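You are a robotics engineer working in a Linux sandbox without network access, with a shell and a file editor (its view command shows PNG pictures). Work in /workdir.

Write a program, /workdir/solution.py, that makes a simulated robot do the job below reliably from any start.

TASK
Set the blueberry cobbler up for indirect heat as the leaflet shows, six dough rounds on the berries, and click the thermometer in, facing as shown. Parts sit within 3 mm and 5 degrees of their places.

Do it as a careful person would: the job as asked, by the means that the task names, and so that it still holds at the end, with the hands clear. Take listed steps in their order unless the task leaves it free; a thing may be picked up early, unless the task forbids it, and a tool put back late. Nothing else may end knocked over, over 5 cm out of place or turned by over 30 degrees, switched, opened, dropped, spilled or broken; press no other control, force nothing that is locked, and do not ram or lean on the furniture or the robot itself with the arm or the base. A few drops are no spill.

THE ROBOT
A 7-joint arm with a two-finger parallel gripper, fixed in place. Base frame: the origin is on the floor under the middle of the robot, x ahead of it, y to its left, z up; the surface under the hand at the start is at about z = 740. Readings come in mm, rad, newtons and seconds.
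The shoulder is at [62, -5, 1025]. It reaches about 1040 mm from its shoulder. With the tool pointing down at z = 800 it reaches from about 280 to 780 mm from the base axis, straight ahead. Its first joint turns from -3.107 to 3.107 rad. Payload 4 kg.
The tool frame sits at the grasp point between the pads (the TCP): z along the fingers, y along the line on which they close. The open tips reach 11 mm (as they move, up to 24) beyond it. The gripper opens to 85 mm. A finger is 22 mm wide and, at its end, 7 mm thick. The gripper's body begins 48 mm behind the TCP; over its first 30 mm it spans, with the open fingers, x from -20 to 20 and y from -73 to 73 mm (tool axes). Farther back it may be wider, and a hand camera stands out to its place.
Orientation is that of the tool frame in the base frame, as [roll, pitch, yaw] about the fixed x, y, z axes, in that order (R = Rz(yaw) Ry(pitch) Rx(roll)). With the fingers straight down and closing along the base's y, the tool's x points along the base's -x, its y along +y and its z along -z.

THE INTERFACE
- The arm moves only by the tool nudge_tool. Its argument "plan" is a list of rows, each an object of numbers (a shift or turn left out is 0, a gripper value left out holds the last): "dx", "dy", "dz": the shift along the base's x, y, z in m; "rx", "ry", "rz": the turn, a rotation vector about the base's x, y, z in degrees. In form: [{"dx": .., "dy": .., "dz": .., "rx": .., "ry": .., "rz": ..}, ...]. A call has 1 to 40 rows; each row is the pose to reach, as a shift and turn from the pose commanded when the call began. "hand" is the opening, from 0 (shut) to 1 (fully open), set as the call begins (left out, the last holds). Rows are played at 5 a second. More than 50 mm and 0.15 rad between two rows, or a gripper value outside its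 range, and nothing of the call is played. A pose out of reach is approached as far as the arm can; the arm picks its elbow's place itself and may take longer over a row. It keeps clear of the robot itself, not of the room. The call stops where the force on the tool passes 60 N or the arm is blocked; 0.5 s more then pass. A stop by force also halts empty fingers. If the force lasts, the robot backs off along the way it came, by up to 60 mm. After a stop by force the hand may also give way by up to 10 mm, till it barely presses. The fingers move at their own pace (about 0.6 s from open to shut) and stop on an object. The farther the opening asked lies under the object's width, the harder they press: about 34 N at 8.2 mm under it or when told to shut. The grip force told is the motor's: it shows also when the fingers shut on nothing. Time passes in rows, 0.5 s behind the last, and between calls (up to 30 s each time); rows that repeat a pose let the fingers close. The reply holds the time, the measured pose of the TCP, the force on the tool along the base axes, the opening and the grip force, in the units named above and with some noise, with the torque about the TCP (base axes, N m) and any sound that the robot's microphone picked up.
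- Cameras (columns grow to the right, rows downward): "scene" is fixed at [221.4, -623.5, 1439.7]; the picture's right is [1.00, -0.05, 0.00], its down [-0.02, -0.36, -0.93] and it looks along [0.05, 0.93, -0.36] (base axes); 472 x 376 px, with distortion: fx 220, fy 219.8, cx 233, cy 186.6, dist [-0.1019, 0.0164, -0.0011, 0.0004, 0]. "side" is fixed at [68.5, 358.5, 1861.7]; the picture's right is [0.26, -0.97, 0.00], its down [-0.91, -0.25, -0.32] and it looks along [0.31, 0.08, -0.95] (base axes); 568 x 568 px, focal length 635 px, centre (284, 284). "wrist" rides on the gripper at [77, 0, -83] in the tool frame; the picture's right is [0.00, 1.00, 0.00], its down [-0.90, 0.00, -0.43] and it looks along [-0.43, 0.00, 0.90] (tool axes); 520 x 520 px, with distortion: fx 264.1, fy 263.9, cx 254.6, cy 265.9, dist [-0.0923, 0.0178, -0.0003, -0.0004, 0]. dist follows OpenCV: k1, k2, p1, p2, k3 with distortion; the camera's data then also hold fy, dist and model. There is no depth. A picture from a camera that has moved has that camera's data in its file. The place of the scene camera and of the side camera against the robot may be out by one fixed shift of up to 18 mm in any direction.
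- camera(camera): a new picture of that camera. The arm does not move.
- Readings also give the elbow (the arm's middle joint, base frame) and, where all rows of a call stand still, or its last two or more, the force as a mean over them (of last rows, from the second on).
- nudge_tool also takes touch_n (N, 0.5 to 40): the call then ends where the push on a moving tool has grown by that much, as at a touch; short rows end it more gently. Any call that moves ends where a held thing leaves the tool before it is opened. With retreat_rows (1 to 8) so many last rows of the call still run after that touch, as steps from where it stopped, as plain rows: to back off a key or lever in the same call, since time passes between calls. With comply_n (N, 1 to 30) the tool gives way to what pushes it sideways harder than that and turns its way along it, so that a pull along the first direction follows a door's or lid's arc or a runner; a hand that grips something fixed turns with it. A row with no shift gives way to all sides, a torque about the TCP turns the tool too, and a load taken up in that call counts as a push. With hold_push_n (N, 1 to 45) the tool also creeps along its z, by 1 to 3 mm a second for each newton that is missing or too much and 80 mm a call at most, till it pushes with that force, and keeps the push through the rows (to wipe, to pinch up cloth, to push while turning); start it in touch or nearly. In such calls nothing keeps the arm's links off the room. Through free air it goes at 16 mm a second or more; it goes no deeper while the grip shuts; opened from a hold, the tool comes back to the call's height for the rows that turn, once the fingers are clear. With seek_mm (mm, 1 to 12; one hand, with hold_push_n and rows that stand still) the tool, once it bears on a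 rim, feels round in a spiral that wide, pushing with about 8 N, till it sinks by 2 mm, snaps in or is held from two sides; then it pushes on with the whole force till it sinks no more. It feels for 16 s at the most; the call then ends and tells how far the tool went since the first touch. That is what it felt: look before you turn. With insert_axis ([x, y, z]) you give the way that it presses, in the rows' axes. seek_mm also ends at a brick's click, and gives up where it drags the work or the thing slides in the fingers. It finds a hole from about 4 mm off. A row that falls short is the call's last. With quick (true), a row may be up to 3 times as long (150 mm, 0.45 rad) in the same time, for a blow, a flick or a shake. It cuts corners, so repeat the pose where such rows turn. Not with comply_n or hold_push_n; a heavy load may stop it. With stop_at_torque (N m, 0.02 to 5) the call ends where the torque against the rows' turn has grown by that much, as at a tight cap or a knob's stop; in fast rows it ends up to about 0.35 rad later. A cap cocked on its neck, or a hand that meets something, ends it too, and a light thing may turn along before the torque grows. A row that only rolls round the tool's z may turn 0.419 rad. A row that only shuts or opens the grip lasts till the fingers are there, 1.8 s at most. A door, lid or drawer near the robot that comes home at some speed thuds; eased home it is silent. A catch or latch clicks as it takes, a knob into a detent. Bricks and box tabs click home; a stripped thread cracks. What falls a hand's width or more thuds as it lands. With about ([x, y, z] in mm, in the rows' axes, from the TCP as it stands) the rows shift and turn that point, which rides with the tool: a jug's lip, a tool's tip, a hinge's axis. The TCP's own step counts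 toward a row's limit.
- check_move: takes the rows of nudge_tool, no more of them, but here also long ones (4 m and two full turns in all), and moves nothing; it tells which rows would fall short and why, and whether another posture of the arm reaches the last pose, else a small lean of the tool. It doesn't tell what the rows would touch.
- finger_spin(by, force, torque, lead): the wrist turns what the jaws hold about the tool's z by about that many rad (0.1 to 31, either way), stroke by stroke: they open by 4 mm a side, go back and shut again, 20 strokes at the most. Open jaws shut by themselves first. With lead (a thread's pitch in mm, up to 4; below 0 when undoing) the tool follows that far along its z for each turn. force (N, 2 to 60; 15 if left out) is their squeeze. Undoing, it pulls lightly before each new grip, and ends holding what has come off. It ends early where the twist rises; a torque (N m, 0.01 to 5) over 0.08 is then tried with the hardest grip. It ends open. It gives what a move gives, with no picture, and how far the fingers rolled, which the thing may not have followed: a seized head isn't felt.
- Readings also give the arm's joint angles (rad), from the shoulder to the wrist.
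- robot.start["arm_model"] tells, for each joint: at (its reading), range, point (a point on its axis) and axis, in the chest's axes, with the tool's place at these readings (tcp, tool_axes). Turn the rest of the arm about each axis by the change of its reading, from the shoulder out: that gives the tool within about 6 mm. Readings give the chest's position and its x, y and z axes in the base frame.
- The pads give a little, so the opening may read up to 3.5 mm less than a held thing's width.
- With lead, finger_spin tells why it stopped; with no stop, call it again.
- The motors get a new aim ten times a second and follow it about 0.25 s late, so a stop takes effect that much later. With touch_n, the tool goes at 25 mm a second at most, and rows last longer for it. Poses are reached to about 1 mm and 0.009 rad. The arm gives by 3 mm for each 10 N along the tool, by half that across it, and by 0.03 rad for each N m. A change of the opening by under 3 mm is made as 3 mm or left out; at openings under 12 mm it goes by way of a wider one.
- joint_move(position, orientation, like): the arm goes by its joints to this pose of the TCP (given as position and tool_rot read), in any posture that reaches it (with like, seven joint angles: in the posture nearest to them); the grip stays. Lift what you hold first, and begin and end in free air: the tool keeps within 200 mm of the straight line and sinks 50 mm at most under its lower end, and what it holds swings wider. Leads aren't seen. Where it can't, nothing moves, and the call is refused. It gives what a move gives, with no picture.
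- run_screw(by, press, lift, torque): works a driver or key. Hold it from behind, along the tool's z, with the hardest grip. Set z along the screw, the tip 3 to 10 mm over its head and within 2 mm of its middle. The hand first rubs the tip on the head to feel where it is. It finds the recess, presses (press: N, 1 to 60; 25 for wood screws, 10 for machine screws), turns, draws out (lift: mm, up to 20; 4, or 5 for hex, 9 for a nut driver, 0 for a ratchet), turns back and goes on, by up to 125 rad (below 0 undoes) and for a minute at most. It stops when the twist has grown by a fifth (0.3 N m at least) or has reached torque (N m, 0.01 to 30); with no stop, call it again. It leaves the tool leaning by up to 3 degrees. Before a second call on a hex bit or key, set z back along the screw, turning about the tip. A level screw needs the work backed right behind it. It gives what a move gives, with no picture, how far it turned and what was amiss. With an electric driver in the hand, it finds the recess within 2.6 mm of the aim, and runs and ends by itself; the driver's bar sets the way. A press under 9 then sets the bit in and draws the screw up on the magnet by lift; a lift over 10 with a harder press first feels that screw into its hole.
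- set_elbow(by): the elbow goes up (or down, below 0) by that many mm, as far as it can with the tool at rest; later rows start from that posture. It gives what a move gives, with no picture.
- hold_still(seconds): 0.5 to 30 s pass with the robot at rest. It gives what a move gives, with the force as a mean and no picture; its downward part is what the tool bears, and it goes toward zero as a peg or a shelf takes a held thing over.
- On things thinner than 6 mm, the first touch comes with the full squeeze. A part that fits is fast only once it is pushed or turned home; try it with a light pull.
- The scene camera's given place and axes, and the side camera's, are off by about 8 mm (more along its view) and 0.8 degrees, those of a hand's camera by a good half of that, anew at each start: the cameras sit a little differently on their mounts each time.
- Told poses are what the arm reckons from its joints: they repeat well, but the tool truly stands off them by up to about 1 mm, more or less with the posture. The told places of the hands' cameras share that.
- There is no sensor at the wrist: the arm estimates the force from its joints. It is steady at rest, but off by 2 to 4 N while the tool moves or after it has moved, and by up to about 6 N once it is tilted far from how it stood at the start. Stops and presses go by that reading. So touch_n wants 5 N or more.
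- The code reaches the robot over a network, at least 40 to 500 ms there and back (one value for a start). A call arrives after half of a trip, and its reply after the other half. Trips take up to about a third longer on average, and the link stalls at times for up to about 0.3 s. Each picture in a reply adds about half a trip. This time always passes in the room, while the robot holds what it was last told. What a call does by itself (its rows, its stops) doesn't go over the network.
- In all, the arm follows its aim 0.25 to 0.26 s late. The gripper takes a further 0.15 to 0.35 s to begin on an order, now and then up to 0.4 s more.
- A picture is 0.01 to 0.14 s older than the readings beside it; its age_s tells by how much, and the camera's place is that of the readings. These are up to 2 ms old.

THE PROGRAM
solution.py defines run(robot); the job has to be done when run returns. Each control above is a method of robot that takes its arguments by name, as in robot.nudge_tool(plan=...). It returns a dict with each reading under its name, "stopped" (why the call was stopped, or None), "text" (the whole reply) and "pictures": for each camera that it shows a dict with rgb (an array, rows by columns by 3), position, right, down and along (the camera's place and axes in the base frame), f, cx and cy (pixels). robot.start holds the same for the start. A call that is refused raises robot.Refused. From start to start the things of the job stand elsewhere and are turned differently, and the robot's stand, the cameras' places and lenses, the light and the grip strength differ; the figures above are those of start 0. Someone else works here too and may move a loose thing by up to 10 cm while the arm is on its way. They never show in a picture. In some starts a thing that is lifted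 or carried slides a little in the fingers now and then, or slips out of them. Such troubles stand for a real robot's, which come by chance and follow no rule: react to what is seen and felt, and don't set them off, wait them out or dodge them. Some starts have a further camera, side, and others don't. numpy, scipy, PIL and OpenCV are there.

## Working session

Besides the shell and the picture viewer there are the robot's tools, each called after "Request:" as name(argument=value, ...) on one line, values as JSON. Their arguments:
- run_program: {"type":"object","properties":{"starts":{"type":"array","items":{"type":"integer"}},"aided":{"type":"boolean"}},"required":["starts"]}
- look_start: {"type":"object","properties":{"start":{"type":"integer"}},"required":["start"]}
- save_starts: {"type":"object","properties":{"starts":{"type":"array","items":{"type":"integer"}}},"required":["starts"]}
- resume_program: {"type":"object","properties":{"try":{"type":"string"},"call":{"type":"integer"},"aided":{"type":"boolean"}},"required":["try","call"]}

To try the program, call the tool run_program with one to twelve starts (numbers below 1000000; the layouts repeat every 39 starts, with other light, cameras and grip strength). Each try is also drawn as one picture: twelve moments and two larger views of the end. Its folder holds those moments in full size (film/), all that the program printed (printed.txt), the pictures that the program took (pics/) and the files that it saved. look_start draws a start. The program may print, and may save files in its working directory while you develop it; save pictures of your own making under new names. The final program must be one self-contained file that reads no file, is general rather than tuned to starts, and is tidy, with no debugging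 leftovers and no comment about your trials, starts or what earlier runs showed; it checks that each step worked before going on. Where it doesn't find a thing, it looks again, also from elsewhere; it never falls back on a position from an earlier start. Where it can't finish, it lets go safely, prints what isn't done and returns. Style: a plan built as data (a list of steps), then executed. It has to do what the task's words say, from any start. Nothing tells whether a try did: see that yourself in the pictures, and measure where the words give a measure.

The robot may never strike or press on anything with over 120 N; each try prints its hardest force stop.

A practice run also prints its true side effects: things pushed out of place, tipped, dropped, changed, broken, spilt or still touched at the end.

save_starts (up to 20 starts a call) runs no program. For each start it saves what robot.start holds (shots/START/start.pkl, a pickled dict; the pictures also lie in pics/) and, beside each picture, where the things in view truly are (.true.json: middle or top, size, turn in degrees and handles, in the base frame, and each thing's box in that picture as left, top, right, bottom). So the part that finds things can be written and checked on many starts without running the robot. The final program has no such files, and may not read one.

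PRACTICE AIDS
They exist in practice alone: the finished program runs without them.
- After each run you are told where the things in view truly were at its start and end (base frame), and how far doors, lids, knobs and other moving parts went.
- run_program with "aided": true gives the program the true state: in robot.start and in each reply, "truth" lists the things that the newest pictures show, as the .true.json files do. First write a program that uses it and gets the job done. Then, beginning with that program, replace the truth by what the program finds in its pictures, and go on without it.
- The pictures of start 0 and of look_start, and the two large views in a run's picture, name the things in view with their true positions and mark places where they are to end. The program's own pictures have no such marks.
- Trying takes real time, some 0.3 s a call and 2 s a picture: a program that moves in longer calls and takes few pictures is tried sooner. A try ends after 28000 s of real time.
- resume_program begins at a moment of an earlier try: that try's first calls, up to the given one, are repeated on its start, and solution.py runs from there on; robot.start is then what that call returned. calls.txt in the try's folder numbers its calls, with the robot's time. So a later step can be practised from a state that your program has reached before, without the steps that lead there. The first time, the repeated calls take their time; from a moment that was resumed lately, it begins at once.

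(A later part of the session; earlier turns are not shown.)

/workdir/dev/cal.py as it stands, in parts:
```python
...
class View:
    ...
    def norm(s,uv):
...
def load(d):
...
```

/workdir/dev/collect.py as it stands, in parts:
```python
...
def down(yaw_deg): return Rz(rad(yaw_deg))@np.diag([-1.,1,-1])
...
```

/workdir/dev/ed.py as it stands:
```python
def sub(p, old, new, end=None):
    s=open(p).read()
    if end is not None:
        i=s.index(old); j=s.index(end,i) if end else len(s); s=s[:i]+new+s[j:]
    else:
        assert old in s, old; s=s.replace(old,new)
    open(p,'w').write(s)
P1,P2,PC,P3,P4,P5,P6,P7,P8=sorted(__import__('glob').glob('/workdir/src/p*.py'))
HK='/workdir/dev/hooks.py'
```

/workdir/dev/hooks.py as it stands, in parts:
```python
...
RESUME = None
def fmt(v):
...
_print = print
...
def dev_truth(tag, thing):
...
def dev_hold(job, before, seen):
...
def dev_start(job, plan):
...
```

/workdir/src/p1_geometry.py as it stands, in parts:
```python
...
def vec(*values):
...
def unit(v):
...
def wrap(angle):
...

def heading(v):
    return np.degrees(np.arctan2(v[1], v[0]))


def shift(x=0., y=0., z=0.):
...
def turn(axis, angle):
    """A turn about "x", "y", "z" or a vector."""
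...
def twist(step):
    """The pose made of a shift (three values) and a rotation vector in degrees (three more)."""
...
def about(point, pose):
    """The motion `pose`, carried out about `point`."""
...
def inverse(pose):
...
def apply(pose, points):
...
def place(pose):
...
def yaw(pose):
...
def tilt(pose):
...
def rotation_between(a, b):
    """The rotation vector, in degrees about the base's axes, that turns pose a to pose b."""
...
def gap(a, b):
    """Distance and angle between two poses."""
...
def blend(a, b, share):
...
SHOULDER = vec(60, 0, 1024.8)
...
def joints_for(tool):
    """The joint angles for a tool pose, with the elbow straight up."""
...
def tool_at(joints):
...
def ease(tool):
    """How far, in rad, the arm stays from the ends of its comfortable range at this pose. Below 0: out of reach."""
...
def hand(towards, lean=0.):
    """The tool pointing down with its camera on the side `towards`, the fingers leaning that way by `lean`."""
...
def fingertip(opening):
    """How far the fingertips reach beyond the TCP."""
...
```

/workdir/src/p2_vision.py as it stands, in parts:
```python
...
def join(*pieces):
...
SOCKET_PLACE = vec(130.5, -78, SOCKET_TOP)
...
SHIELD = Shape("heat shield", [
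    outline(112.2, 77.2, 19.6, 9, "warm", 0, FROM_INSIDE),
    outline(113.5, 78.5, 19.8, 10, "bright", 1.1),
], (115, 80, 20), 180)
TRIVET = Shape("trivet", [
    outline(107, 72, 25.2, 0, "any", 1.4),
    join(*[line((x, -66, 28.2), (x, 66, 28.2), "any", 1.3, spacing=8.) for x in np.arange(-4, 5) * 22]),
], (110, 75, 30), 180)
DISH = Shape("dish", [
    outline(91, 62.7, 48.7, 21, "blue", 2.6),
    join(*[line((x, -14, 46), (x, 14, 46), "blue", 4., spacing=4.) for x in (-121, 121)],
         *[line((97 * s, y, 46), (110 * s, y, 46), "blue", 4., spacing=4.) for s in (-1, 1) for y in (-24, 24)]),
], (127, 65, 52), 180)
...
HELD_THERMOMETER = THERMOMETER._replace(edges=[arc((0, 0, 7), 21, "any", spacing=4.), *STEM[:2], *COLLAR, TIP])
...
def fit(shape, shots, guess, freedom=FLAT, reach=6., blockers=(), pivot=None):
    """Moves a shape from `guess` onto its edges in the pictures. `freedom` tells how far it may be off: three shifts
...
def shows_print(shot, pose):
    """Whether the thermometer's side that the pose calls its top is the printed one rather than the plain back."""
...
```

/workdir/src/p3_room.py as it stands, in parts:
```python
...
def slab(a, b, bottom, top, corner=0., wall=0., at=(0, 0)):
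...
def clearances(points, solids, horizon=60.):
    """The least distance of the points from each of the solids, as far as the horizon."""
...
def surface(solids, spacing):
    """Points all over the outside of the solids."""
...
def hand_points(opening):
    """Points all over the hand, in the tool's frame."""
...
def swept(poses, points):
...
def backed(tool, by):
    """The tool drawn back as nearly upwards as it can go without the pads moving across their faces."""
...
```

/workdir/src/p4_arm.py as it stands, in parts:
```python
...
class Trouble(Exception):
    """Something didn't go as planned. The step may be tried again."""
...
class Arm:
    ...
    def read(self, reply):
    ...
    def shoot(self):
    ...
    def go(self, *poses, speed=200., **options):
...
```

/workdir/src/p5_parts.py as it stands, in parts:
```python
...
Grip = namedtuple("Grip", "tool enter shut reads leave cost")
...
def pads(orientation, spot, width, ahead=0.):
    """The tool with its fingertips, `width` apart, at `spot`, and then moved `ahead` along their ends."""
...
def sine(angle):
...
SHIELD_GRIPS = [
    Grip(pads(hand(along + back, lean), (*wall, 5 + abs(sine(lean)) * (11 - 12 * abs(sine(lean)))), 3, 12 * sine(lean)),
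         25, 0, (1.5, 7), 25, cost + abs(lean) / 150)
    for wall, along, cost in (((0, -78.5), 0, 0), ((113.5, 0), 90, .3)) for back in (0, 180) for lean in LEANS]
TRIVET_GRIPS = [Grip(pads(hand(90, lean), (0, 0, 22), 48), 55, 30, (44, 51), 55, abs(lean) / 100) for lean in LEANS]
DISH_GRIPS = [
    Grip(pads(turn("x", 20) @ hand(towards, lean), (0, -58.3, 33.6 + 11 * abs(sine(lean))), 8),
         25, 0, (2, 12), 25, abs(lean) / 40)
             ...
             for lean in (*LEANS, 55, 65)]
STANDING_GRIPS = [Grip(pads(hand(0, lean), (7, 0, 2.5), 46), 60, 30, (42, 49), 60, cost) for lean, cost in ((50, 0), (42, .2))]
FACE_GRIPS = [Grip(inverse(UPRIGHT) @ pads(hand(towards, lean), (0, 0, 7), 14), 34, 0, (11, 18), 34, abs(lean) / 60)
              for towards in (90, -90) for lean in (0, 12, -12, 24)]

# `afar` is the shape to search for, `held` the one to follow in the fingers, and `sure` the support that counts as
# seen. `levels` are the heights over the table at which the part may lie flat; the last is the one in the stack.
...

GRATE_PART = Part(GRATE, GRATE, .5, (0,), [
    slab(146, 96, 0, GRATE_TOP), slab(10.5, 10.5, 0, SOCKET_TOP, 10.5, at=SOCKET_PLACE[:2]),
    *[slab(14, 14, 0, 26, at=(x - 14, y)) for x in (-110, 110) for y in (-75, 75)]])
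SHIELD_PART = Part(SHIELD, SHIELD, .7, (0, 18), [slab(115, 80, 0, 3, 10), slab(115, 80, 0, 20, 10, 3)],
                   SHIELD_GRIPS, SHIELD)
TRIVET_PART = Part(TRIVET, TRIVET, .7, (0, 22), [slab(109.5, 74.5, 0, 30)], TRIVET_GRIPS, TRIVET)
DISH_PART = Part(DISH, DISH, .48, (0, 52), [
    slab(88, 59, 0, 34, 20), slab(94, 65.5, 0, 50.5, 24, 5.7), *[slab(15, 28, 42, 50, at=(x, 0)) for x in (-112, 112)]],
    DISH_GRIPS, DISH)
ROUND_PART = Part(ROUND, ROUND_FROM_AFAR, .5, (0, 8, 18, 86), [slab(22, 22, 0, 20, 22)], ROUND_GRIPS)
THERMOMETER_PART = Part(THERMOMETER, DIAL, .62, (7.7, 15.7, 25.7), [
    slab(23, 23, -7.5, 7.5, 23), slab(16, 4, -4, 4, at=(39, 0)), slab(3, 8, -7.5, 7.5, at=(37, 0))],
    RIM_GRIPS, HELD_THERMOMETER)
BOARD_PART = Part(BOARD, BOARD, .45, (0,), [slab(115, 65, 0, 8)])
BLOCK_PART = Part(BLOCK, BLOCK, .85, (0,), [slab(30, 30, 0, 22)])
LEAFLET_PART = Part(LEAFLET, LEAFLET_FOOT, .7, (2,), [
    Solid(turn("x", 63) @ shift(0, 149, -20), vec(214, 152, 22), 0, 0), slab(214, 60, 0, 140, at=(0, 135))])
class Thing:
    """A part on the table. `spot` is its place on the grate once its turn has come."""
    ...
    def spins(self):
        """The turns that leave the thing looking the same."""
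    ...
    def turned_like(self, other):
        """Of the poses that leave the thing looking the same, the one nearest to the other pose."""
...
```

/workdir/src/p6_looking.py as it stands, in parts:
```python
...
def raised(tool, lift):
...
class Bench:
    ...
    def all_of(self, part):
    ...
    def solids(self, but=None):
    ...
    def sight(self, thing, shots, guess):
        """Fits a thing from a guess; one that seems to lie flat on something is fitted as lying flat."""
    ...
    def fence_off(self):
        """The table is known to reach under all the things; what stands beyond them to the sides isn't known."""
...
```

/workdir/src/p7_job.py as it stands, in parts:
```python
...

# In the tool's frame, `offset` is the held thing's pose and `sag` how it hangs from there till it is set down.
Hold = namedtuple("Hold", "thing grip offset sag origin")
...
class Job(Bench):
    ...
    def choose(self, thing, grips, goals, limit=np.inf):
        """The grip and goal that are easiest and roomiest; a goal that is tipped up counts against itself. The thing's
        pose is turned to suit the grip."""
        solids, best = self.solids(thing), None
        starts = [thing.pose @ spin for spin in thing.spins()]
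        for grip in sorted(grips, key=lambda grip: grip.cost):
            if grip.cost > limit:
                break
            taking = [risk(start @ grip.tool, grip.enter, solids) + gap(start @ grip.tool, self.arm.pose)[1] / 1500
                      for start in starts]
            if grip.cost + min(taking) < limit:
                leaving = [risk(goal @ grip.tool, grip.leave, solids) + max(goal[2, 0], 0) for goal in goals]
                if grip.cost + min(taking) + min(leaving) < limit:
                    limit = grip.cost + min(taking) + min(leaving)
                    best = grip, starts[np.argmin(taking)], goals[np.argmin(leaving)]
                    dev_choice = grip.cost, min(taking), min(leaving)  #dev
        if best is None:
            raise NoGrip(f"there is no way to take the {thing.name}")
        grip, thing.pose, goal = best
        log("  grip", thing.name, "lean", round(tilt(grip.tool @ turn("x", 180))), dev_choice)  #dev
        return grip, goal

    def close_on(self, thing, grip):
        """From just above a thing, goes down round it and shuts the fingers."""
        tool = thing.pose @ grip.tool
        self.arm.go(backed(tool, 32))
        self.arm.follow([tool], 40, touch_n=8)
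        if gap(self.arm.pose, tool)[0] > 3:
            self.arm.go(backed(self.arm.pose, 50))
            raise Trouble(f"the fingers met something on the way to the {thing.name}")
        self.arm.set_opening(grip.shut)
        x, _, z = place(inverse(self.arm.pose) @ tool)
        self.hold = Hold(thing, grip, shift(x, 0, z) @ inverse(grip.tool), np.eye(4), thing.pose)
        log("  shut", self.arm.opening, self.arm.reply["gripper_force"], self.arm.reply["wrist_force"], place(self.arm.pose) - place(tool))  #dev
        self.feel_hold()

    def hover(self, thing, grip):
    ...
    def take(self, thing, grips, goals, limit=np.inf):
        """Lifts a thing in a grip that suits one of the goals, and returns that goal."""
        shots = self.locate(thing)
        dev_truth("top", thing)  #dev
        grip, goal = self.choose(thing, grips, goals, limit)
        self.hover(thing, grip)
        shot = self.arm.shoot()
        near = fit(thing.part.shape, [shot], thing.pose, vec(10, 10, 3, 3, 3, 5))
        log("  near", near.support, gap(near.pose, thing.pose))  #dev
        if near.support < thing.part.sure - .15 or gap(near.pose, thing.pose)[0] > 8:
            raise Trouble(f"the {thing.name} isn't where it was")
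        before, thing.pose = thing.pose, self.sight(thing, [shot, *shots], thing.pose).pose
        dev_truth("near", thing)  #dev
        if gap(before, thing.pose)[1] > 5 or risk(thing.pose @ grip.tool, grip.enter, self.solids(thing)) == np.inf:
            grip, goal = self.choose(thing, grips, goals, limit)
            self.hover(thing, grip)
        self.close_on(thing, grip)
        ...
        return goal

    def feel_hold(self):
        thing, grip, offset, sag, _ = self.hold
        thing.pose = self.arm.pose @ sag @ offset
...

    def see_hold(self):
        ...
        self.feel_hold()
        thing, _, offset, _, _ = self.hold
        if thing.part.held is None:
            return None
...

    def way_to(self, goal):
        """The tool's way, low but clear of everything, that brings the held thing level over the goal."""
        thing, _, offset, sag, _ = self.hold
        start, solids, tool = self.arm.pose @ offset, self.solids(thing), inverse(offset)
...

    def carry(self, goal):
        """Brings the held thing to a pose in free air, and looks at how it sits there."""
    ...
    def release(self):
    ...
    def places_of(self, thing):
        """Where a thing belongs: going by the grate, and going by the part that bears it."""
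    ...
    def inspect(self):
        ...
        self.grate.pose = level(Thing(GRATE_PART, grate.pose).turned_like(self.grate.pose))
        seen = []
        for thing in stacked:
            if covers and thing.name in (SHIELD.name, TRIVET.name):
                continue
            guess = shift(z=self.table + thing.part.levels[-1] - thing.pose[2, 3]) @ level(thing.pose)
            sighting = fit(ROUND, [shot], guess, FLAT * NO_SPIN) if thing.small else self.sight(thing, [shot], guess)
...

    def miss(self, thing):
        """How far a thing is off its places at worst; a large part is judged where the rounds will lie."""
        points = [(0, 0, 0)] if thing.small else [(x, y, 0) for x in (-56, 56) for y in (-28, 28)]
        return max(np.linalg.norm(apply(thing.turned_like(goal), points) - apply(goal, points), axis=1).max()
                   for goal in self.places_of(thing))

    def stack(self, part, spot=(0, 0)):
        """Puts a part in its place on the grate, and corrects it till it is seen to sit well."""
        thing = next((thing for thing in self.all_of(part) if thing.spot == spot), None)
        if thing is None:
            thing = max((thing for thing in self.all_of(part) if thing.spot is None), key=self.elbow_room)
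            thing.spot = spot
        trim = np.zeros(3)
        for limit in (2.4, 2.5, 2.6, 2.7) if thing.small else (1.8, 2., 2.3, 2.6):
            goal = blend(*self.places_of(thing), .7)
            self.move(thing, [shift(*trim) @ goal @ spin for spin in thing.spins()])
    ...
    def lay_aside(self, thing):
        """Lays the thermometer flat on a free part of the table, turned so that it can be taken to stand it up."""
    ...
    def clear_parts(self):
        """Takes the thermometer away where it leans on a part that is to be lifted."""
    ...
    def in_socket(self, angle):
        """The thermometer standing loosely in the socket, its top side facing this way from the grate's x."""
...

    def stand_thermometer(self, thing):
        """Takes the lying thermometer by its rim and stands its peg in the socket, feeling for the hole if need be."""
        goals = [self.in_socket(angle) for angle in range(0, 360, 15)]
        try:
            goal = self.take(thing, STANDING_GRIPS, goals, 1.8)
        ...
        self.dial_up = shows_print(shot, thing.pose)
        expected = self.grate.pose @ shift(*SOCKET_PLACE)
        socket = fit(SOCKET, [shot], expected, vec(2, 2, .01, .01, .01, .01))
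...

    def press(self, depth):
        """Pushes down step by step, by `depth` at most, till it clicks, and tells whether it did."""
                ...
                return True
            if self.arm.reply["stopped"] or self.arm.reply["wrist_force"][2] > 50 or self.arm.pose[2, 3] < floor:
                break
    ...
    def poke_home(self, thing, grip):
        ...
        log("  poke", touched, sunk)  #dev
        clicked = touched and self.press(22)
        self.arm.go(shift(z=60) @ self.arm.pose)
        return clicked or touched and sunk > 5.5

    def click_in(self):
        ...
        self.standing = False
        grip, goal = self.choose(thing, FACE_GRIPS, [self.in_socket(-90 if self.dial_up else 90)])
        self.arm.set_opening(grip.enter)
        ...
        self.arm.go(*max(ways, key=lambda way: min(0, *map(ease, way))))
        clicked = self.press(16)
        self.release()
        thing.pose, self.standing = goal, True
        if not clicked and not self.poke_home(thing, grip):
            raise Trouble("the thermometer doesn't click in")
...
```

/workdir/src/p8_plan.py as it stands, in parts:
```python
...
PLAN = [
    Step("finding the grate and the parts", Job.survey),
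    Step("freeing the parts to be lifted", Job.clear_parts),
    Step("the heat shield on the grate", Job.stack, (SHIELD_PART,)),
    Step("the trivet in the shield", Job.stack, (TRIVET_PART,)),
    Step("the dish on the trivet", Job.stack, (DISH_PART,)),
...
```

```bash
cd /workdir; grep EXP runs/021*/log.txt; cat > dev/t24.py <<'E'
import pickle,glob,sys
src=''.join(open(f).read() for f in sorted(glob.glob('/workdir/src/p*.py')))+open('/workdir/dev/hooks.py').read()
exec(src)
def log(*a): _print(*[fmt(x) for x in a])
def job_of(run,aim):
    f=open(f'/workdir/runs/{run}/states.pkl','rb')
    while True:
        s=pickle.load(f)
        if aim in s['aim']: break
    global RESUME; RESUME=pickle.dumps(s)
    class R: start=pickle.load(open('/workdir/shots/0/start.pkl','rb'))
    j=Job(R); dev_start(j,PLAN); return j
if __name__=='__main__':
    j=job_of('020_start35','thermometer'); th,=j.all_of(THERMOMETER_PART); S=j.solids(th)
    for g in STANDING_GRIPS:
        for a in range(0,360,15):
            tool=j.in_socket(a)@g.tool; gaps=clearances(apply(tool,hand_points(g.leave)),S,25.)
            _print(a,round(ease(tool),2),round(ease(backed(tool,60)),2),joints_for(tool).round(1),gaps.min().round(1),gaps.argmin(),len(S))
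        break
E
python3 dev/t24.py
```

```text
EXP 20 -1.50 4.80 4.80 35.90 tilt 4 [-0.5  1.7  4. ]
EXP 20 0 4.80 4.80 35.50 tilt 3 [0.7 2.1 3. ]
EXP 20 1.50 4.80 4.80 35.50 tilt 1 [0.4 1.4 1.9]
EXP 20 3 4.80 5.70 36.40 tilt 5 [-0.5 -0.4 -3.8]
EXP 20 4.50 4.80 6.90 38.00 tilt 16 [  0.5  -5.8 -16.1]
EXP 20 6 4.80 6.00 37.50 tilt 16 [ -0.4  -4.8 -17.4]
EXP 24 0 4.50 4.50 35.50 tilt 9 [0.5 2.  9.2]
EXP 24 2 5.70 5.70 36.80 tilt 1 [-0.1  0.8  1.2]
EXP 24 4 5.10 7.20 37.10 tilt 16 [  0.2  -5.5 -16.9]
EXP 24 6 5.10 6.90 38.00 tilt 16 [ -0.7  -5.  -17.6]
EXP 16 0 3.90 3.90 34.30 tilt 3 [-0.7  1.9  2.2]
EXP 16 2 4.50 4.50 35.90 tilt 0 [-0.5  2.  -0.8]
EXP 16 4 4.50 6.00 37.30 tilt 16 [  0.1  -5.2 -17.3]
0 -0.4 -0.4 [0.9 1.5 0.  0.  0.4 2.2 0.7] 20.3 16 27
15 -0.4 -0.4 [1.  1.5 0.  0.  0.5 2.1 0.9] 12.0 16 27
30 -0.4 -0.4 [1.  1.5 0.  0.  0.6 2.  1.1] 8.6 16 27
45 -0.4 -0.4 [1.1 1.5 0.  0.  0.7 1.9 1.3] 2.6 16 27
60 -0.4 -0.4 [1.1 1.5 0.  0.  0.7 1.7 1.5] -2.1 16 27
75 0.2 0.14 [1.1 1.3 0.  0.6 0.7 1.3 1.5] -0.8 16 27
90 0.59 0.55 [1.1 1.1 0.  1.  0.8 0.9 1.5] -0.4 15 27
105 0.45 0.52 [1.  1.  0.  1.2 0.9 0.6 1.6] -2.0 15 27
120 0.18 0.25 [0.9 0.9 0.  1.4 1.1 0.4 1.7] -8.7 24 27
135 -0.07 0.03 [0.9 0.9 0.  1.5 1.  0.1 2.1] -8.7 24 27
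150 -0.05 0.04 [ 0.7  0.9  0.   1.5 -1.   0.1 -2. ] -6.6 23 27
165 0.19 0.27 [ 0.7  0.9  0.   1.4 -1.1  0.4 -1.7] -9.7 23 27
180 0.46 0.54 [ 0.6  1.   0.   1.2 -0.9  0.7 -1.6] -1.2 15 27
195 0.57 0.54 [ 0.5  1.1  0.   1.  -0.8  1.  -1.5] -1.6 15 27
210 0.17 0.11 [ 0.5  1.3  0.   0.6 -0.7  1.3 -1.5] -2.0 15 27
225 -0.4 -0.4 [ 0.5  1.5  0.   0.  -0.7  1.7 -1.5] 4.9 15 27
240 -0.4 -0.4 [ 0.5  1.5  0.   0.  -0.7  1.9 -1.3] -12.9 10 27
255 -0.4 -0.4 [ 0.6  1.5  0.   0.  -0.6  2.  -1.1] -21.6 10 27
270 -0.4 -0.4 [ 0.6  1.5  0.   0.  -0.5  2.1 -0.9] -22.1 11 27
285 -0.4 -0.4 [ 0.7  1.5  0.   0.  -0.4  2.2 -0.6] -22.7 11 27
300 -0.4 -0.4 [ 0.7  1.5  0.   0.  -0.3  2.3 -0.4] -21.5 10 27
315 -0.4 -0.4 [ 0.8  1.5  0.   0.  -0.1  2.3 -0.1] -21.1 10 27
330 -0.4 -0.4 [0.8 1.5 0.  0.  0.1 2.3 0.1] 0.8 10 27
345 -0.4 -0.4 [0.9 1.5 0.  0.  0.3 2.3 0.4] 25.0 0 27
```

```bash
cd /workdir; cat > /tmp/e.py <<'E'
exec(open('/workdir/dev/ed.py').read())
sub(P5,"""    Grip(pads(turn("x", 20) @ hand(towards, lean), (0, -58.3, 33.6 + 11 * abs(sine(lean))), 8),""",
"""    Grip(pads(turn("x", 18) @ hand(towards, lean), (0, -59.4, 34.2 + 11 * abs(sine(lean))), 8),""")
sub(P5,"STANDING_GRIPS = [","""STANDING_GRIPS = [Grip(pads(hand(0, lean), (7, 0, 2.5), 46), opening, 30, (42, 49), opening, cost + narrow)
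                  for lean, cost in ((50, 0), (42, .2), (56, .2)) for opening, narrow in ((60, 0), (53, .2))]
""","FACE_GRIPS")
sub(P5,"# `afar` is the shape","""# How a held part may slip: about a `pivot` in its grip, from one of the `guesses` on, with a `freedom` as in `fit`. A
# slip is made up for once a shift or turn passes its `notice`; those without one vanish as the part is set down.
Slipping = namedtuple("Slipping", "shape guesses freedom notice")
NEVER = np.inf
WALL_SLIPS = [shift(x=-6), shift(x=6), shift(z=6), *[turn("x", angle) for angle in (-18, -12, -6, 6, 12, 18)],
              *[turn("y", sign * angle) for angle in range(4, 41, 4) for sign in (-1, 1)]]
DIAL_SLIPS = [*[shift(**{axis: by}) for axis in "xz" for by in (-5, 5)],
              *[turn("y", pitch) @ turn("z", spin) for pitch in range(-30, 31, 10) for spin in range(-21, 22, 7)]]
SHIELD_SLIPPING = Slipping(SHIELD, WALL_SLIPS, vec(3, .5, 3, 5, 5, .5), vec(2.7, NEVER, 2.7, NEVER, 3, NEVER))
TRIVET_SLIPPING = SHIELD_SLIPPING._replace(shape=TRIVET)
DISH_SLIPPING = SHIELD_SLIPPING._replace(shape=DISH, notice=vec(2.7, NEVER, 2.7, 2.4, 3, NEVER))
DIAL_SLIPPING = Slipping(HELD_THERMOMETER, DIAL_SLIPS, vec(2, .5, 2, 1, 3, 3), vec(2.7, NEVER, 2.7, NEVER, 3.5, 2.5))

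# `afar` is the shape to search for and `sure` the support that counts as seen. `levels` are the heights over the
# table at which the part may lie flat; the last is the one in the stack.
Part = namedtuple("Part", "shape afar sure levels solids grips slipping", defaults=((), None))

""","GRATE_PART =")
sub(P5,"about a `pivot` in its grip, from","from")
sub(P5,"(0, 18), [slab(115","(0, 17.4), [slab(115")
sub(P5,"SHIELD_GRIPS, SHIELD)","SHIELD_GRIPS, SHIELD_SLIPPING)")
sub(P5,"(0, 22), [slab(109.5, 74.5, 0, 30)], TRIVET_GRIPS, TRIVET)","(0, 21.2), [slab(109.5, 74.5, 0, 30)], TRIVET_GRIPS, TRIVET_SLIPPING)")
sub(P5,"(0, 52), [","(0, 51.2), [")
sub(P5,"DISH_GRIPS, DISH)","DISH_GRIPS, DISH_SLIPPING)")
sub(P5,"(0, 8, 18, 86)","(0, 8, 17.4, 85.2)")
sub(P5,"(7.7, 15.7, 25.7)","(7.7, 15.7, 25.1)")
sub(P5,"RIM_GRIPS, HELD_THERMOMETER)","RIM_GRIPS, DIAL_SLIPPING)")
sub(P7,"# In the tool's frame, `offset`","""# In the tool's frame, `taken` is the held thing's pose as the fingers shut, `offset` its pose after lasting slips, and
# `sag` how it hangs from there till it is set down. `origin` is where it lay.
Hold = namedtuple("Hold", "thing grip taken offset sag origin")
""","STACK = ")
sub(P7,"""        self.hold = Hold(thing, grip, shift(x, 0, z) @ inverse(grip.tool), np.eye(4), thing.pose)
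""","""        taken = shift(x, 0, z) @ inverse(grip.tool)
        self.hold = Hold(thing, grip, taken, taken, np.eye(4), thing.pose)
""")
sub(P7,"thing, grip, offset, sag, _ = self.hold","thing, grip, _, offset, sag, _ = self.hold")
sub(P7,"thing, _, offset, sag, _ = self.hold","thing, _, _, offset, sag, _ = self.hold")
sub(P7,"        thing, _, offset, _, _ = self.hold\n","""        thing, taken, offset = self.hold.thing, self.hold.taken, self.hold.offset
        if thing.part.slipping is None:
            return None
        shape, guesses, freedom, notice = thing.part.slipping
        shot, most = self.arm.shoot(), thing.part.sure - .25
        pinch = taken if thing.small else shift(z=fingertip(self.arm.opening) - 8)
        pivot, rest = self.arm.pose @ pinch, inverse(pinch) @ taken
        for guess in [np.eye(4), inverse(pinch) @ offset @ inverse(rest), *guesses]:
            seen = fit(shape, [shot], pivot @ guess @ rest, freedom, 5. if thing.small else 8., pivot=pivot)
            slip = inverse(pivot) @ seen.pose @ inverse(rest)
            step = np.r_[place(slip), rotation_between(np.eye(4), slip)]
            moved = (abs(step) > notice).any()
            worth = seen.support - .08 * moved - .002 * abs(step).sum()
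            if worth > most:
                most = worth
                slid = pinch @ twist(step * moved * (notice < NEVER)) @ rest
                self.hold = self.hold._replace(offset=slid, sag=pinch @ slip @ rest @ inverse(slid))
                thing.pose = seen.pose
                dev_seen = seen.support, moved, step[:3], step[3:]  #dev
        dev_hold(self, taken, locals().get("dev_seen"))  #dev
        return shot

""","    def way_to")
sub(P7,"""        if near.support < thing.part.sure - .15 or gap(near.pose, thing.pose)[0] > 8:
""","""        if near.support < thing.part.sure - .15 or gap(near.pose, thing.pose)[0] > (8 if thing.small else 4):
            raise Trouble(f"the {thing.name} isn't where it was")
        before = thing.pose
        if thing.small:
            thing.pose = self.sight(thing, [shot, *shots], thing.pose).pose
""","        dev_truth(\"near\"")
sub(P7,"        seen = []\n        for thing in stacked:","""        seen, highest = [], max((thing.part.levels[-1] for thing in stacked), default=0)
        for thing in stacked:
            if thing.part.levels[-1] < highest and thing.part is not DISH_PART:
                continue
""","            guess = shift(z=self.table")
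sub(P7,"    def miss(self, thing):","""    def miss(self, thing):
        \"\"\"How far a thing is off its places at worst; the dish is judged where the rounds will lie.\"\"\"
        points = list(product((-56, 56), (-28, 28), [0])) if thing.part is DISH_PART else [(0, 0, 0)]
        misses = []
        for goal in self.places_of(thing):
            pose = thing.turned_like(goal)
            if abs(pose[2, 3] - goal[2, 3]) > 4 or gap(pose, goal)[1] > 4 and not thing.small:
                return np.inf
            misses.append(np.linalg.norm((apply(pose, points) - apply(goal, points))[:, :2], axis=1).max())
        return max(misses)

""","    def stack(")
sub(P7,"for limit in (2.4, 2.5, 2.6, 2.7) if thing.small else (1.8, 2., 2.3, 2.6):","for limit in (2.2, 2.3, 2.5, 2.7):")
sub(P7,"blend(*self.places_of(thing), .7)","blend(*self.places_of(thing), .6)")
sub(P7,"for angle in range(0, 360, 15)]\n        try:","for angle in range(0, 360, 10)]\n        try:")
sub(P7,"    def press(self, depth):",'''    def press(self, depth, force):
        """Pushes down step by step, by `depth` and with `force` at most, and tells whether it clicked."""
''',"        floor =")
sub(P7,'self.arm.reply["wrist_force"][2] > 50','self.arm.reply["wrist_force"][2] > force')
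sub(P7,"self.press(22)","self.press(22, 52)")
sub(P7,"self.press(16)","self.press(16, 24)")
sub(P7,"sunk > 5.5","sunk > 3.5")
E
python3 /tmp/e.py; python3 build.py; cat > dev/t25.py <<'E'
import json,sys,os
sys.argv=sys.argv[:]; exec(open('/workdir/dev/t24.py').read().split("if __name__")[0])
def log(*a): LOG.append(a)
LOG=[]
def layout(i):
    T={}
    for f in glob.glob(f'/workdir/shots/{i}/**/*.true.json',recursive=True):
        d=json.load(open(f)); d=d if isinstance(d,list) else d['things']
        for t in d: T[(t['name'],tuple(t['centre']))]=t
    class R: start=pickle.load(open(f'/workdir/shots/{i}/start.pkl','rb'))
    j=Job(R); T=list(T.values()); g=[t for t in T if 'baking' in t['name']][0]
    for key,part in (('baking',GRATE_PART),('leaflet',LEAFLET_PART),('shield',SHIELD_PART),('dish',DISH_PART),('trivet',TRIVET_PART),('round',ROUND_PART),('thermometer',THERMOMETER_PART),('block',BLOCK_PART),('floured',BOARD_PART)):
        for t in T:
            if key not in t['name'] or np.hypot(*(vec(*t['centre'])-g['centre'])[:2])>620: continue
            c=vec(*t['centre']); P=shift(*c[:2],740)@turn('z',t['yaw'])
            if key=='round': P[2,3]=c[2]-10
            if key=='thermometer':
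                P=shift(*c)@turn('z',t['yaw']+90)@turn('y',90-t.get('tilt',90))@shift(-15.5)
                if t.get('tilt',90)>100 or t.get('tilt',90)<85: P=shift(z=1)@P
            if key=='leaflet':
                if np.hypot(*(c-g['centre'])[:2])>330: continue
                P=P@(turn('z',0) if P[:3,1]@(c-SHOULDER)>0 else turn('z',180))@shift(0,-67,2)
            j.things.append(Thing(part,P))
    j.grate=j.things[0]; j.fence_off(); return j
def fake_move(j,thing,grips,goals,limit=np.inf):
    grip,goal=j.choose(thing,grips,goals,limit); c=LOG[-1][-1]; lean=LOG[-1][-2]
    j.arm.pose=shift(z=40)@thing.pose@grip.tool; j.arm.opening=np.mean(grip.reads); o=inverse(grip.tool); j.hold=Hold(thing,grip,o,o,np.eye(4),thing.pose)
    j.way_to(shift(z=20)@goal); room=LOG[-1][-1]; thing.pose=goal; j.arm.pose=goal@grip.tool
    return f'{thing.name[:2]}{lean}:{c[1]:.1f},{c[2]:.1f}'+(f' room{room:.0f}' if room<10 else '') if max(c[1:])>.7 or room<10 or thing.part is THERMOMETER_PART else ''
if __name__=='__main__':
  for i in map(int,sys.argv[1:]) if len(sys.argv)>1 else range(39):
    j=layout(i); out=[]; th=(j.all_of(THERMOMETER_PART) or [None])[0]
    j.move=lambda thing,goals: out.append('aside '+fake_move(j,thing,thing.part.grips,goals))
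    if len(j.things)!=14: out.append('n=%d'%len(j.things))
    try:
        if th: j.clear_parts()
        for step in PLAN[2:11]:
            part,spot=(*step.arguments,(0,0))[:2]; L=[t for t in j.all_of(part) if t.spot is None]
            if not L: continue
            t=max(L,key=j.elbow_room); t.spot=spot; out.append(fake_move(j,t,part.grips,[j.places_of(t)[0]@s for s in t.spins()]))
        if th:
            goals=[j.in_socket(a) for a in range(0,360,10)]
            try: out.append(fake_move(j,th,STANDING_GRIPS,goals,1.8))
            except NoGrip: j.lay_aside(th); out.append(fake_move(j,th,STANDING_GRIPS,goals))
            j.choose(th,FACE_GRIPS,[j.in_socket(90)]); out.append('face %.1f'%sum(LOG[-1][-1]))
    except Trouble as e: out.append('TROUBLE '+str(e))
    _print(i,' '.join(o for o in out if o),flush=True)
E
cd dev; (python3 t25.py $(seq 0 19) > /tmp/a.txt 2>&1 & python3 t25.py $(seq 20 38) > /tmp/b.txt 2>&1; wait); cat /tmp/a.txt /tmp/b.txt
```

```text
0 n=13 do12:0.1,0.8 do0:0.0,1.0 th50:0.5,0.0 face 0.1
1 n=13 do12:0.1,0.9 th50:0.5,0.0 face 0.1
2 n=12 do0:0.1,0.9 TROUBLE there is no way to carry the thermometer
3 n=13 aside th65:0.2,0.5 aside th0:0.2,0.1 th50:0.4,0.0 face 0.1
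4 n=12 th50:0.4,0.0 face 0.1
5 n=13 th50:0.5,0.0 face 0.1
6 n=13 aside th12:0.3,0.3 th50:0.4,0.0 face 0.1
7 n=13 th50:0.6,0.0 face 0.1
8 n=13 do12:0.1,0.8 do12:0.1,0.9 aside th0:0.2,0.1 th50:0.5,0.0 face 0.1
9 n=11 do12:0.1,0.9 th42:0.4,0.0 face 0.1
10 n=12 do12:0.1,0.9 aside th0:0.3,0.1 th50:0.5,0.0 face 0.1
11 n=12 do12:0.1,0.8 do0:0.1,0.8 th42:0.3,0.0 face 0.1
12 aside th24:0.3,0.3 th50:0.3,0.0 face 0.1
13 n=11 do12:0.1,0.9 th42:0.5,0.0 face 0.1
14 n=12 th50:0.4,0.0 face 0.1
15 n=13 th50:0.4,0.0 face 0.1
16 n=12 do12:0.1,0.9 aside th55:0.4,0.3 th50:0.4,0.0 face 0.1
17 n=13 th50:0.3,0.0 face 0.1
18 n=12 do12:0.1,0.8 aside th12:0.3,0.3 th50:0.4,0.0 face 0.1
19 n=11 do12:0.0,0.9 th42:0.3,0.0 face 0.1
20 n=13 th50:0.4,0.0 face 0.1
21 n=13 do12:0.1,0.8 do12:0.0,0.9 TROUBLE there is no way to carry the thermometer
22 n=13 do0:0.0,0.8 aside th0:0.2,0.1 th50:0.5,0.0 face 0.1
23 n=12 do12:0.1,0.8 aside th0:0.2,0.1 th50:0.5,0.0 face 0.1
24 n=13 aside th0:0.2,0.1 th50:0.4,0.0 face 0.1
25 n=13 do12:0.1,0.9 th50:0.6,0.0 face 0.1
26 n=12 do12:0.2,0.9 TROUBLE there is no way to carry the thermometer
27 n=11 do35:0.5,0.8 th50:0.2,0.0 face 0.1
28 n=12 do12:0.1,0.8 aside th45:0.5,0.4 th50:0.4,0.0 face 0.1
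29 n=12 do12:0.0,0.9 aside th12:0.1,0.3 th50:0.5,0.0 face 0.1
30 n=11 do12:0.1,0.9 th50:0.6,0.0 face 0.1
31 n=13 th50:0.5,0.0 face 0.1
32 n=13 do0:0.0,0.8 aside th12:0.5,0.2 th50:0.4,0.0 face 0.1
33 n=13 TROUBLE there is no way to carry the heat shield
34 n=13 do12:0.1,0.9 aside th35:1.5,0.7 th50:0.4,0.0 face 0.1
35 n=13 aside th0:0.2,0.2 th56:0.5,0.4 TROUBLE there is no way to take the thermometer
36 do12:0.1,0.9 TROUBLE there is no way to carry the thermometer
37 n=12 do12:0.1,0.9 th50:0.4,0.0 face 0.1
38 n=11 aside th0:0.1,0.1 th50:0.4,0.0 face 0.1
```

```bash
cd /workdir/dev; cat > t26.py <<'E'
exec(open('/workdir/dev/t25.py').read().split("if __name__=='__main__':\n  for")[0])
for i in (2,21,26,36,33,35):
    j=layout(i); th,=j.all_of(THERMOMETER_PART)
    if i==33:
        t,=j.all_of(SHIELD_PART); t.spot=(0,0); g,goal=j.choose(t,SHIELD_GRIPS,[j.places_of(t)[0]@s for s in t.spins()])
    else:
        for step in PLAN[2:11]:
            part,spot=(*step.arguments,(0,0))[:2]; L=[t for t in j.all_of(part) if t.spot is None]
            if L: t=L[0]; t.spot=spot; t.pose=j.places_of(t)[0]
        if i==35:
            S=j.solids(th)
            for g in FACE_GRIPS:
                for a in (90,100):
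                    tool=j.in_socket(a)@g.tool; _print(a,joints_for(tool),ease(tool),ease(backed(tool,60)),clearances(apply(tool,hand_points(34)),S).min())
            continue
        t=th; g,goal=j.choose(t,STANDING_GRIPS,[j.in_socket(a) for a in range(0,360,10)])
    _print(i,LOG[-1],joints_for(shift(z=40)@t.pose@g.tool),joints_for(shift(z=20)@goal@g.tool),place(t.pose),place(goal))
E
python3 t26.py
```

```text
Traceback (most recent call last):
  File "/workdir/dev/t26.py", line 16, in <module>
    t=th; g,goal=j.choose(t,STANDING_GRIPS,[j.in_socket(a) for a in range(0,360,10)])
                 ~~~~~~~~^^^^^^^^^^^^^^^^^^^^^^^^^^^^^^^^^^^^^^^^^^^^^^^^^^^^^^^^^^^^
  File "<string>", line 1109, in choose
NoGrip: there is no way to take the thermometer
```

```bash
cd /workdir/dev; cat > t26.py <<'E'
s=open('/workdir/dev/t25.py').read().replace("    except Trouble as e: out.append('TROUBLE '+str(e))","""    except Trouble as e:
        out.append('TROUBLE '+str(e)); _print(i,LOG[-1],joints_for(j.arm.pose),joints_for(GOAL[0]@inverse(j.hold.offset)),place(j.hold.thing.pose),place(GOAL[0]),tilt(j.hold.thing.pose),tilt(GOAL[0]))
        if i==35:
            S=j.solids(th)
            for g in FACE_GRIPS:
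                for tool in (th.pose@g.tool,j.in_socket(90)@g.tool): _print(joints_for(tool),round(ease(tool),2),round(ease(backed(tool,60)),2),clearances(apply(tool,hand_points(34)),S).min().round(),end=' | ')
                _print()""").replace("    j.way_to(shift","    GOAL[0]=shift(z=20)@goal; j.way_to(shift").replace("LOG=[]","LOG=[];GOAL=[0]")
exec(s)
E
python3 t26.py 2 21 26 36 33 35
```

```text
2 ('  grip', 'thermometer', 'lean', 35, (np.float64(0.35000000000000003), np.float64(0.46212586019143065), np.float64(0.3174387013736805))) [ 1.4  1.2  0.   0.7  0.4  0.7 -0.6] [ 0.   0.8  0.   1.6 -0.5  0.9  2.2] [296.9 820.7 747.7] [532.  124.  772.5] 0.9999999999999002 11.999999999999988
2 n=12 do0:0.1,0.9 TROUBLE there is no way to carry the thermometer
21 ('  grip', 'thermometer', 'lean', 35, (np.float64(0.35000000000000003), np.float64(0.45409635308248475), np.float64(0.31564811008294197))) [ 0.5  1.2  0.   0.7  0.   0.6 -0.1] [-0.8  0.9  0.   1.5 -0.5  1.   2.1] [840.2 377.3 747.7] [ 522.  -268.   772.5] 1.0000000000002647 12.000000000000018
21 n=13 do12:0.1,0.8 do12:0.0,0.9 TROUBLE there is no way to carry the thermometer
26 ('  grip', 'thermometer', 'lean', 45, (np.float64(0.5556545654351749), np.float64(0.4789684701944443), np.float64(0.5131497760694376))) [-0.5  1.3  0.   0.6 -0.8  0.8  1.3] [-1.5  0.9  0.   1.5 -0.6  0.6  1.9] [ 896.2 -217.3  747.7] [ 220.  -605.   777.1] 1.000000000001358 24.000000000000004
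26 n=12 do12:0.2,0.9 TROUBLE there is no way to carry the thermometer
36 ('  grip', 'thermometer', 'lean', 55, (np.float64(0.6556545654351749), np.float64(0.5206455433236038), np.float64(0.34193818087499006))) [-0.6  1.3  0.   0.7 -1.2  0.9  1.7] [-0.9  1.3  0.   0.9  0.9  1.5 -2.2] [ 882.2 -256.   747.7] [ 201.  -618.   767.7] 0.9999999999999002 8.537736462515939e-07
36 do12:0.1,0.9 TROUBLE there is no way to carry the thermometer
33 ('  grip', 'heat shield', 'lean', 45, (0.3, np.float64(0.38296751930648626), np.float64(0.2598724765867722))) [ 1.3  1.3  0.   0.6  0.8  1.2 -1.7] [ 0.4  1.   0.   1.4 -1.1  0.8  2.1] [476. 747. 740.] [492.3 451.  777.4] 8.537736462515939e-07 0.0
33 n=13 TROUBLE there is no way to carry the heat shield
35 ('  way', (45, -50, -192, 0, 0.6), np.float64(20.0)) [ 0.6  1.1  0.   1.  -0.7  0.9 -1.7] [ 0.6  1.   0.   1.  -0.7  0.9 -1.7] [585.2 543.6 819. ] [585.2 543.6 839. ] 90.0 90.0
[ 0.8  1.4  0.   0.   0.   1.7 -0.7] -0.4 -0.4 29.0 | [ 0.8  1.4  0.   0.  -0.   1.7 -2.5] -0.4 -0.4 21.0 | 
[ 0.9  1.2  0.   0.4  0.2  1.3 -0.8] 0.05 -0.17 26.0 | [ 0.9  1.4  0.   0.   0.1  1.9 -2.5] -0.4 -0.4 22.0 | 
[ 0.7  1.4  0.   0.  -0.1  1.9 -0.7] -0.4 -0.4 31.0 | [ 0.7  1.2  0.   0.5 -0.1  1.3 -2.4] 0.09 -0.1 20.0 | 
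[ 0.9  1.   0.   0.9  0.4  1.  -1. ] 0.46 0.37 21.0 | [ 0.9  1.4  0.   0.   0.2  2.  -2.5] -0.4 -0.4 23.0 | 
[ 0.8  1.4  0.   0.  -0.   1.7  2.4] -0.4 -0.4 29.0 | [0.8 1.4 0.  0.  0.  1.7 0.7] -0.4 -0.4 21.0 | 
[ 0.7  1.4  0.   0.  -0.1  1.9  2.4] -0.4 -0.4 31.0 | [ 0.7  1.2  0.   0.5 -0.1  1.3  0.7] 0.09 -0.1 20.0 | 
[0.9 1.2 0.  0.4 0.2 1.3 2.3] 0.05 -0.17 26.0 | [0.9 1.4 0.  0.  0.1 1.9 0.6] -0.4 -0.4 22.0 | 
[ 0.7  1.4  0.   0.  -0.3  2.   2.4] -0.4 -0.4 33.0 | [ 0.7  1.   0.   0.9 -0.4  0.9  1. ] 0.5 0.42 19.0 | 
35 n=13 aside th0:0.2,0.2 th56:0.5,0.4 TROUBLE there is no way to take the thermometer
```

```bash
cd /workdir; cat > /tmp/e.py <<'E'
exec(open('/workdir/dev/ed.py').read())
sub(P7,"    def way_to(self, goal):",'''    def ways_to(self, goal):
        """Ways for the tool to bring the held thing over the goal: first those that keep it level, low ones first."""
        start, tool = self.arm.pose @ self.hold.offset, inverse(self.hold.offset)
        spin = wrap(heading((goal @ tool)[:3, 1]) - heading(self.arm.pose[:3, 1]))
        righted = turn("z", -spin) @ goal
        righted[:3, 3] = place(start)
        if gap(start, righted)[1] < 30:
            start = righted
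        height = max(start[2, 3], goal[2, 3])
        inward = unit((SHOULDER - (place(start) + place(goal)) / 2) * (1, 1, 0))
        timings = (0, 1), (.4, 1), (0, .6), (.3, .7)
        for extra, bow, total, (begin, end) in product((0, 20, 45, 80), (0, 60, -50, 130), both_ways(spin), timings):
            way = []
            for share in np.linspace(0, 1, 25):
                turned = np.clip((share - begin) / (end - begin), 0, 1)
                pose = turn("z", total * turned) @ blend(start, righted, turned)
                pose[:3, 3] = place(blend(start, goal, share)) + 4 * share * (1 - share) * bow * inward
                pose[2, 3] = height + extra
                way.append(pose @ tool)
            yield way
        for extra in (20, 60, 110, 170):
            ends = [joints_for(raised(pose @ tool, height + extra - pose[2, 3])) for pose in (start, goal)]
            way = [tool_at(joints) for joints in np.linspace(*ends, 25)]
            log("  by joints", extra, max(tilt(pose @ self.hold.offset) for pose in way))  #dev
            if self.hold.thing.part is not DISH_PART or max(tilt(pose @ self.hold.offset) for pose in way) < 15:
                yield way

    def way_to(self, goal):
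        """The first way that the arm can follow with room to spare, or else the roomiest."""
        thing, _, _, offset, sag, _ = self.hold
        solids = self.solids(thing)
        points = np.vstack([apply(sag @ offset, surface(thing.part.solids, 20)), hand_points(round(self.arm.opening))])
        best, most = None, 0.
        for way in self.ways_to(goal):
            slack = max(min(0, ease(way[0]), ease(way[-1])) - .03, -.25)
            if any(ease(pose) < slack for pose in way):
                continue
            if abs(np.diff([joints_for(pose) for pose in way], axis=0)).max() > 1:
                continue
            room = clearances(swept(way, points), solids, 20.).min()
            if room > most:
                best, most = way, room
            if room > 13:
                break
        if best is None:
            raise Trouble(f"there is no way to carry the {thing.name}")
        log("  way", most)  #dev
        return best

''',"    def carry(")
sub(P1,"def heading(v):",'''def both_ways(angle):
    """The short and the long way round to turn by an angle."""
    return wrap(angle), wrap(angle) - 360 * np.sign(wrap(angle))


def heading(v):''')
sub(P7,"    def stand_thermometer(self, thing):",'''    def turn_to_front(self, standing):
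        """The easiest way to turn the standing thermometer's dial to the front: how easy, the grip and the turn."""
        spin = yaw(self.grate.pose) + (-90 if self.dial_up else 90) - heading(standing[:3, 2])
        options = []
        for grip, total in product(FACE_GRIPS, both_ways(spin)):
            poses = [about(place(standing), turn("z", angle)) @ standing for angle in np.linspace(0, total, 19)]
            slack = min(.3, ease(backed(standing @ grip.tool, 50)), *(ease(pose @ grip.tool) for pose in poses))
            options.append((slack - grip.cost / 2 - abs(total) / 2000, grip, poses))
        return max(options, key=lambda option: option[0])

    def standing_goals(self):
        return [pose for pose in map(self.in_socket, range(0, 360, 10)) if self.turn_to_front(pose)[0] > -.15]

    def stand_thermometer(self, thing):
        """Takes the lying thermometer by its rim and stands its peg in the socket, feeling for the hole if need be."""
        goals = self.standing_goals()
        try:
            goal = self.take(thing, STANDING_GRIPS, goals, 2.5)
        except NoGrip:
            self.lay_aside(thing)
            goal = self.take(thing, STANDING_GRIPS, goals)
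        shot = self.carry(shift(z=24) @ goal)
        self.dial_up = shows_print(shot, thing.pose)
        if self.turn_to_front(goal)[0] < -.15:
            raise Trouble("the thermometer's other side is up")
''',"        expected = self.grate.pose @ shift(*SOCKET_PLACE)")
sub(P7,"        grip, goal = self.choose(thing, FACE_GRIPS",'''        _, grip, poses = self.turn_to_front(thing.pose)
        self.hover(thing, grip)
        self.close_on(thing, grip)
        self.arm.go(*[pose @ grip.tool for pose in poses])
        clicked = self.press(16, 24)
        self.release()
        thing.pose, self.standing = poses[-1], True
''',"        if not clicked and")
sub(P5,"for lean in (0, 12, -12, 24)]\n","for lean in (0, 12, -12, 24, 35)]\n")
sub(P7,"""        if best is None:
            raise NoGrip""","""        if best is None:
            raise NoGrip""")
sub('/workdir/dev/t25.py',"goals=[j.in_socket(a) for a in range(0,360,10)]","goals=j.standing_goals()")
sub('/workdir/dev/t25.py',"goals,1.8","goals,2.5")
sub('/workdir/dev/t25.py',"j.choose(th,FACE_GRIPS,[j.in_socket(90)]); out.append('face %.1f'%sum(LOG[-1][-1]))","e,g,ps=j.turn_to_front(th.pose); out.append('face %.2f %.0f gap %.0f'%(e,gap(ps[0],ps[-1])[1],clearances(swept([p@g.tool for p in ps],hand_points(34)),j.solids(th)).min()))")
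sub('/workdir/dev/t25.py',"c=LOG[-1][-1]; lean=LOG[-1][-2]","c=LOG[-1][-1]; lean=LOG[-1][-2]; n=len(LOG)")
sub('/workdir/dev/t25.py',"room=LOG[-1][-1];","room=LOG[-1][-1]; J=len(LOG)-n-1; lean=str(lean)+('J%d'%LOG[-2][-1] if J else '');")
sub('/workdir/dev/t25.py',"if max(c[1:])>.7 or","if max(c[1:])>1.1 or J or")
E
python3 /tmp/e.py; python3 build.py; cd dev; time (python3 t25.py $(seq 0 19) > /tmp/a.txt 2>&1 & python3 t25.py $(seq 20 38) > /tmp/b.txt 2>&1; wait); cat /tmp/a.txt /tmp/b.txt | sed 's/n=1. //'
```

```text
0 th50:0.5,0.0 face 0.26 90 gap 21
1 th50:0.5,0.0 face 0.26 90 gap 21
2 aside th35J25:0.5,0.3 th42:0.3,0.0 face 0.26 80 gap 21
3 aside th65:0.2,0.5 aside th0:0.2,0.1 th50:0.4,0.0 face 0.26 80 gap 21
4 th50:0.4,0.0 face 0.25 100 gap 21
5 th50:0.5,0.0 face 0.26 90 gap 21
6 aside th12:0.3,0.3 th50:0.4,0.0 face 0.26 90 gap 21
7 th50:0.6,0.0 face 0.26 80 gap 21
8 aside th0:0.2,0.1 th50:0.5,0.0 face 0.26 90 gap 21
9 th42:0.4,0.0 face 0.25 100 gap 21
10 aside th0:0.3,0.1 th50:0.5,0.0 face 0.26 90 gap 21
11 th42:0.3,0.0 face 0.21 180 gap 21
12 aside th24:0.3,0.3 th50:0.3,0.0 face 0.26 80 gap 21
13 th42:0.5,0.0 face 0.21 180 gap 21
14 th50:0.4,0.0 face 0.26 80 gap 21
15 th50:0.4,0.0 face 0.26 90 gap 21
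16 aside th55:0.4,0.3 th50:0.4,0.0 face 0.26 90 gap 21
17 th50:0.3,0.0 face 0.23 150 gap 21
18 aside th12:0.3,0.3 th50:0.4,0.0 face 0.26 90 gap 21
19 th42:0.3,0.0 face 0.26 90 gap 21
20 th50:0.4,0.0 face 0.25 100 gap 21
21 aside th35J21:0.5,0.3 th42:0.2,0.0 face 0.26 90 gap 21
22 aside th0:0.2,0.1 th50:0.5,0.0 face 0.26 90 gap 21
23 aside th0:0.2,0.1 th50:0.5,0.0 face 0.26 90 gap 21
24 aside th0:0.2,0.1 th50:0.4,0.0 face 0.26 90 gap 21
25 th50:0.6,0.0 face 0.21 170 gap 21
26 aside th45J24:0.5,0.5 th42:0.2,0.0 face 0.26 80 gap 21
27 th50:0.2,0.0 face 0.26 90 gap 21
28 aside th45:0.5,0.4 th50:0.4,0.0 face 0.26 90 gap 21
29 aside th12:0.1,0.3 th50:0.5,0.0 face 0.26 90 gap 21
30 th50:0.6,0.0 face 0.26 90 gap 21
31 th50:0.5,0.0 face 0.26 90 gap 21
32 aside th12:0.5,0.2 th50:0.4,0.0 face 0.26 90 gap 21
33 he45J41:0.4,0.3 aside th0:0.4,0.1 th50:0.5,0.0 face 0.26 90 gap 21
34 aside th35:1.5,0.7 th50:0.4,0.0 face 0.26 90 gap 21
35 aside th0:0.2,0.2 th56:0.5,0.4 face 0.09 10 gap 17
36 TROUBLE there is no way to carry the thermometer
37 th50:0.4,0.0 face 0.21 170 gap 21
38 aside th0:0.1,0.1 th50:0.4,0.0 face 0.22 160 gap 21
real	2m36.951s
user	5m5.968s
sys	0m0.273s
```

```bash
cd /workdir; cd dev; cat > t26.py <<'E'
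s=open('/workdir/dev/t25.py').read().replace("    except Trouble as e: out.append('TROUBLE '+str(e))","""    except Trouble as e:
        out.append('TROUBLE '+str(e)); _print(i,LOG[-5:],joints_for(j.arm.pose),joints_for(GOAL[0]@inverse(j.hold.offset)),place(j.hold.thing.pose),place(GOAL[0]),tilt(j.hold.thing.pose),tilt(GOAL[0]))
        for way in list(j.ways_to(GOAL[0]))[-4:]:
            g=clearances(swept(way,hand_points(46)),j.solids(th)); _print(min(map(ease,way)),ease(way[0]),ease(way[-1]),g.min(),g.argmin())
""").replace("    j.way_to(shift","    GOAL[0]=shift(z=20)@goal; j.way_to(shift").replace("LOG=[]","LOG=[];GOAL=[0]")
exec(s)
E
python3 t26.py 36; python3 - <<'E'
import sys; sys.argv=['x']
exec(open('/workdir/dev/t25.py').read().split("if __name__=='__main__':\n  for")[0])
j=layout(36)
for t in j.things: _print(t.name,place(t.pose),round(yaw(t.pose)))
E
```

```text
36 [('  grip', 'thermometer', 'lean', 55, (np.float64(0.6556545654351749), np.float64(0.5206455433236038), np.float64(0.34193818087499006))), ('  by joints', 20, np.float64(63.14843602347387)), ('  by joints', 60, np.float64(61.42871404721534)), ('  by joints', 110, np.float64(58.93239765340318)), ('  by joints', 170, np.float64(55.46548297126587))] [-0.6  1.3  0.   0.7 -1.2  0.9  1.7] [-0.9  1.3  0.   0.9  0.9  1.5 -2.2] [ 882.2 -256.   747.7] [ 201.  -618.   767.7] 0.9999999999999002 8.537736462515939e-07
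0.299477370855619 0.299477370855619 0.47961461502567604 -24.978805081686914 0
0.30115288708099364 0.30115288708099364 0.44486717738228165 -24.999674786128594 0
0.2765115544409563 0.2765115544409563 0.39019894230239593 -16.997929730268993 14
0.20322939656793038 0.20322939656793038 0.3129759919962203 -6.800885002508386 22
36 TROUBLE there is no way to carry the thermometer
grate [ 516. -443.  740.] -179
leaflet [ 544.5 -621.1  742. ] 177
heat shield [ 803. -411.  740.] 179
dish [ 237. -260.  740.] -180
trivet [ 157. -461.  740.] -7
dough round [ 624. -203.  748.] -179
dough round [ 541. -163.  745.] -64
dough round [ 423. -151.  740.] 157
dough round [ 645. -268.  748.] 143
dough round [ 704. -192.  740.] 24
dough round [ 463. -265.  748.] -101
thermometer [ 882.2 -256.   747.7] 51
block [ 785. -225.  740.] -180
board [ 549. -240.  740.] -179
```

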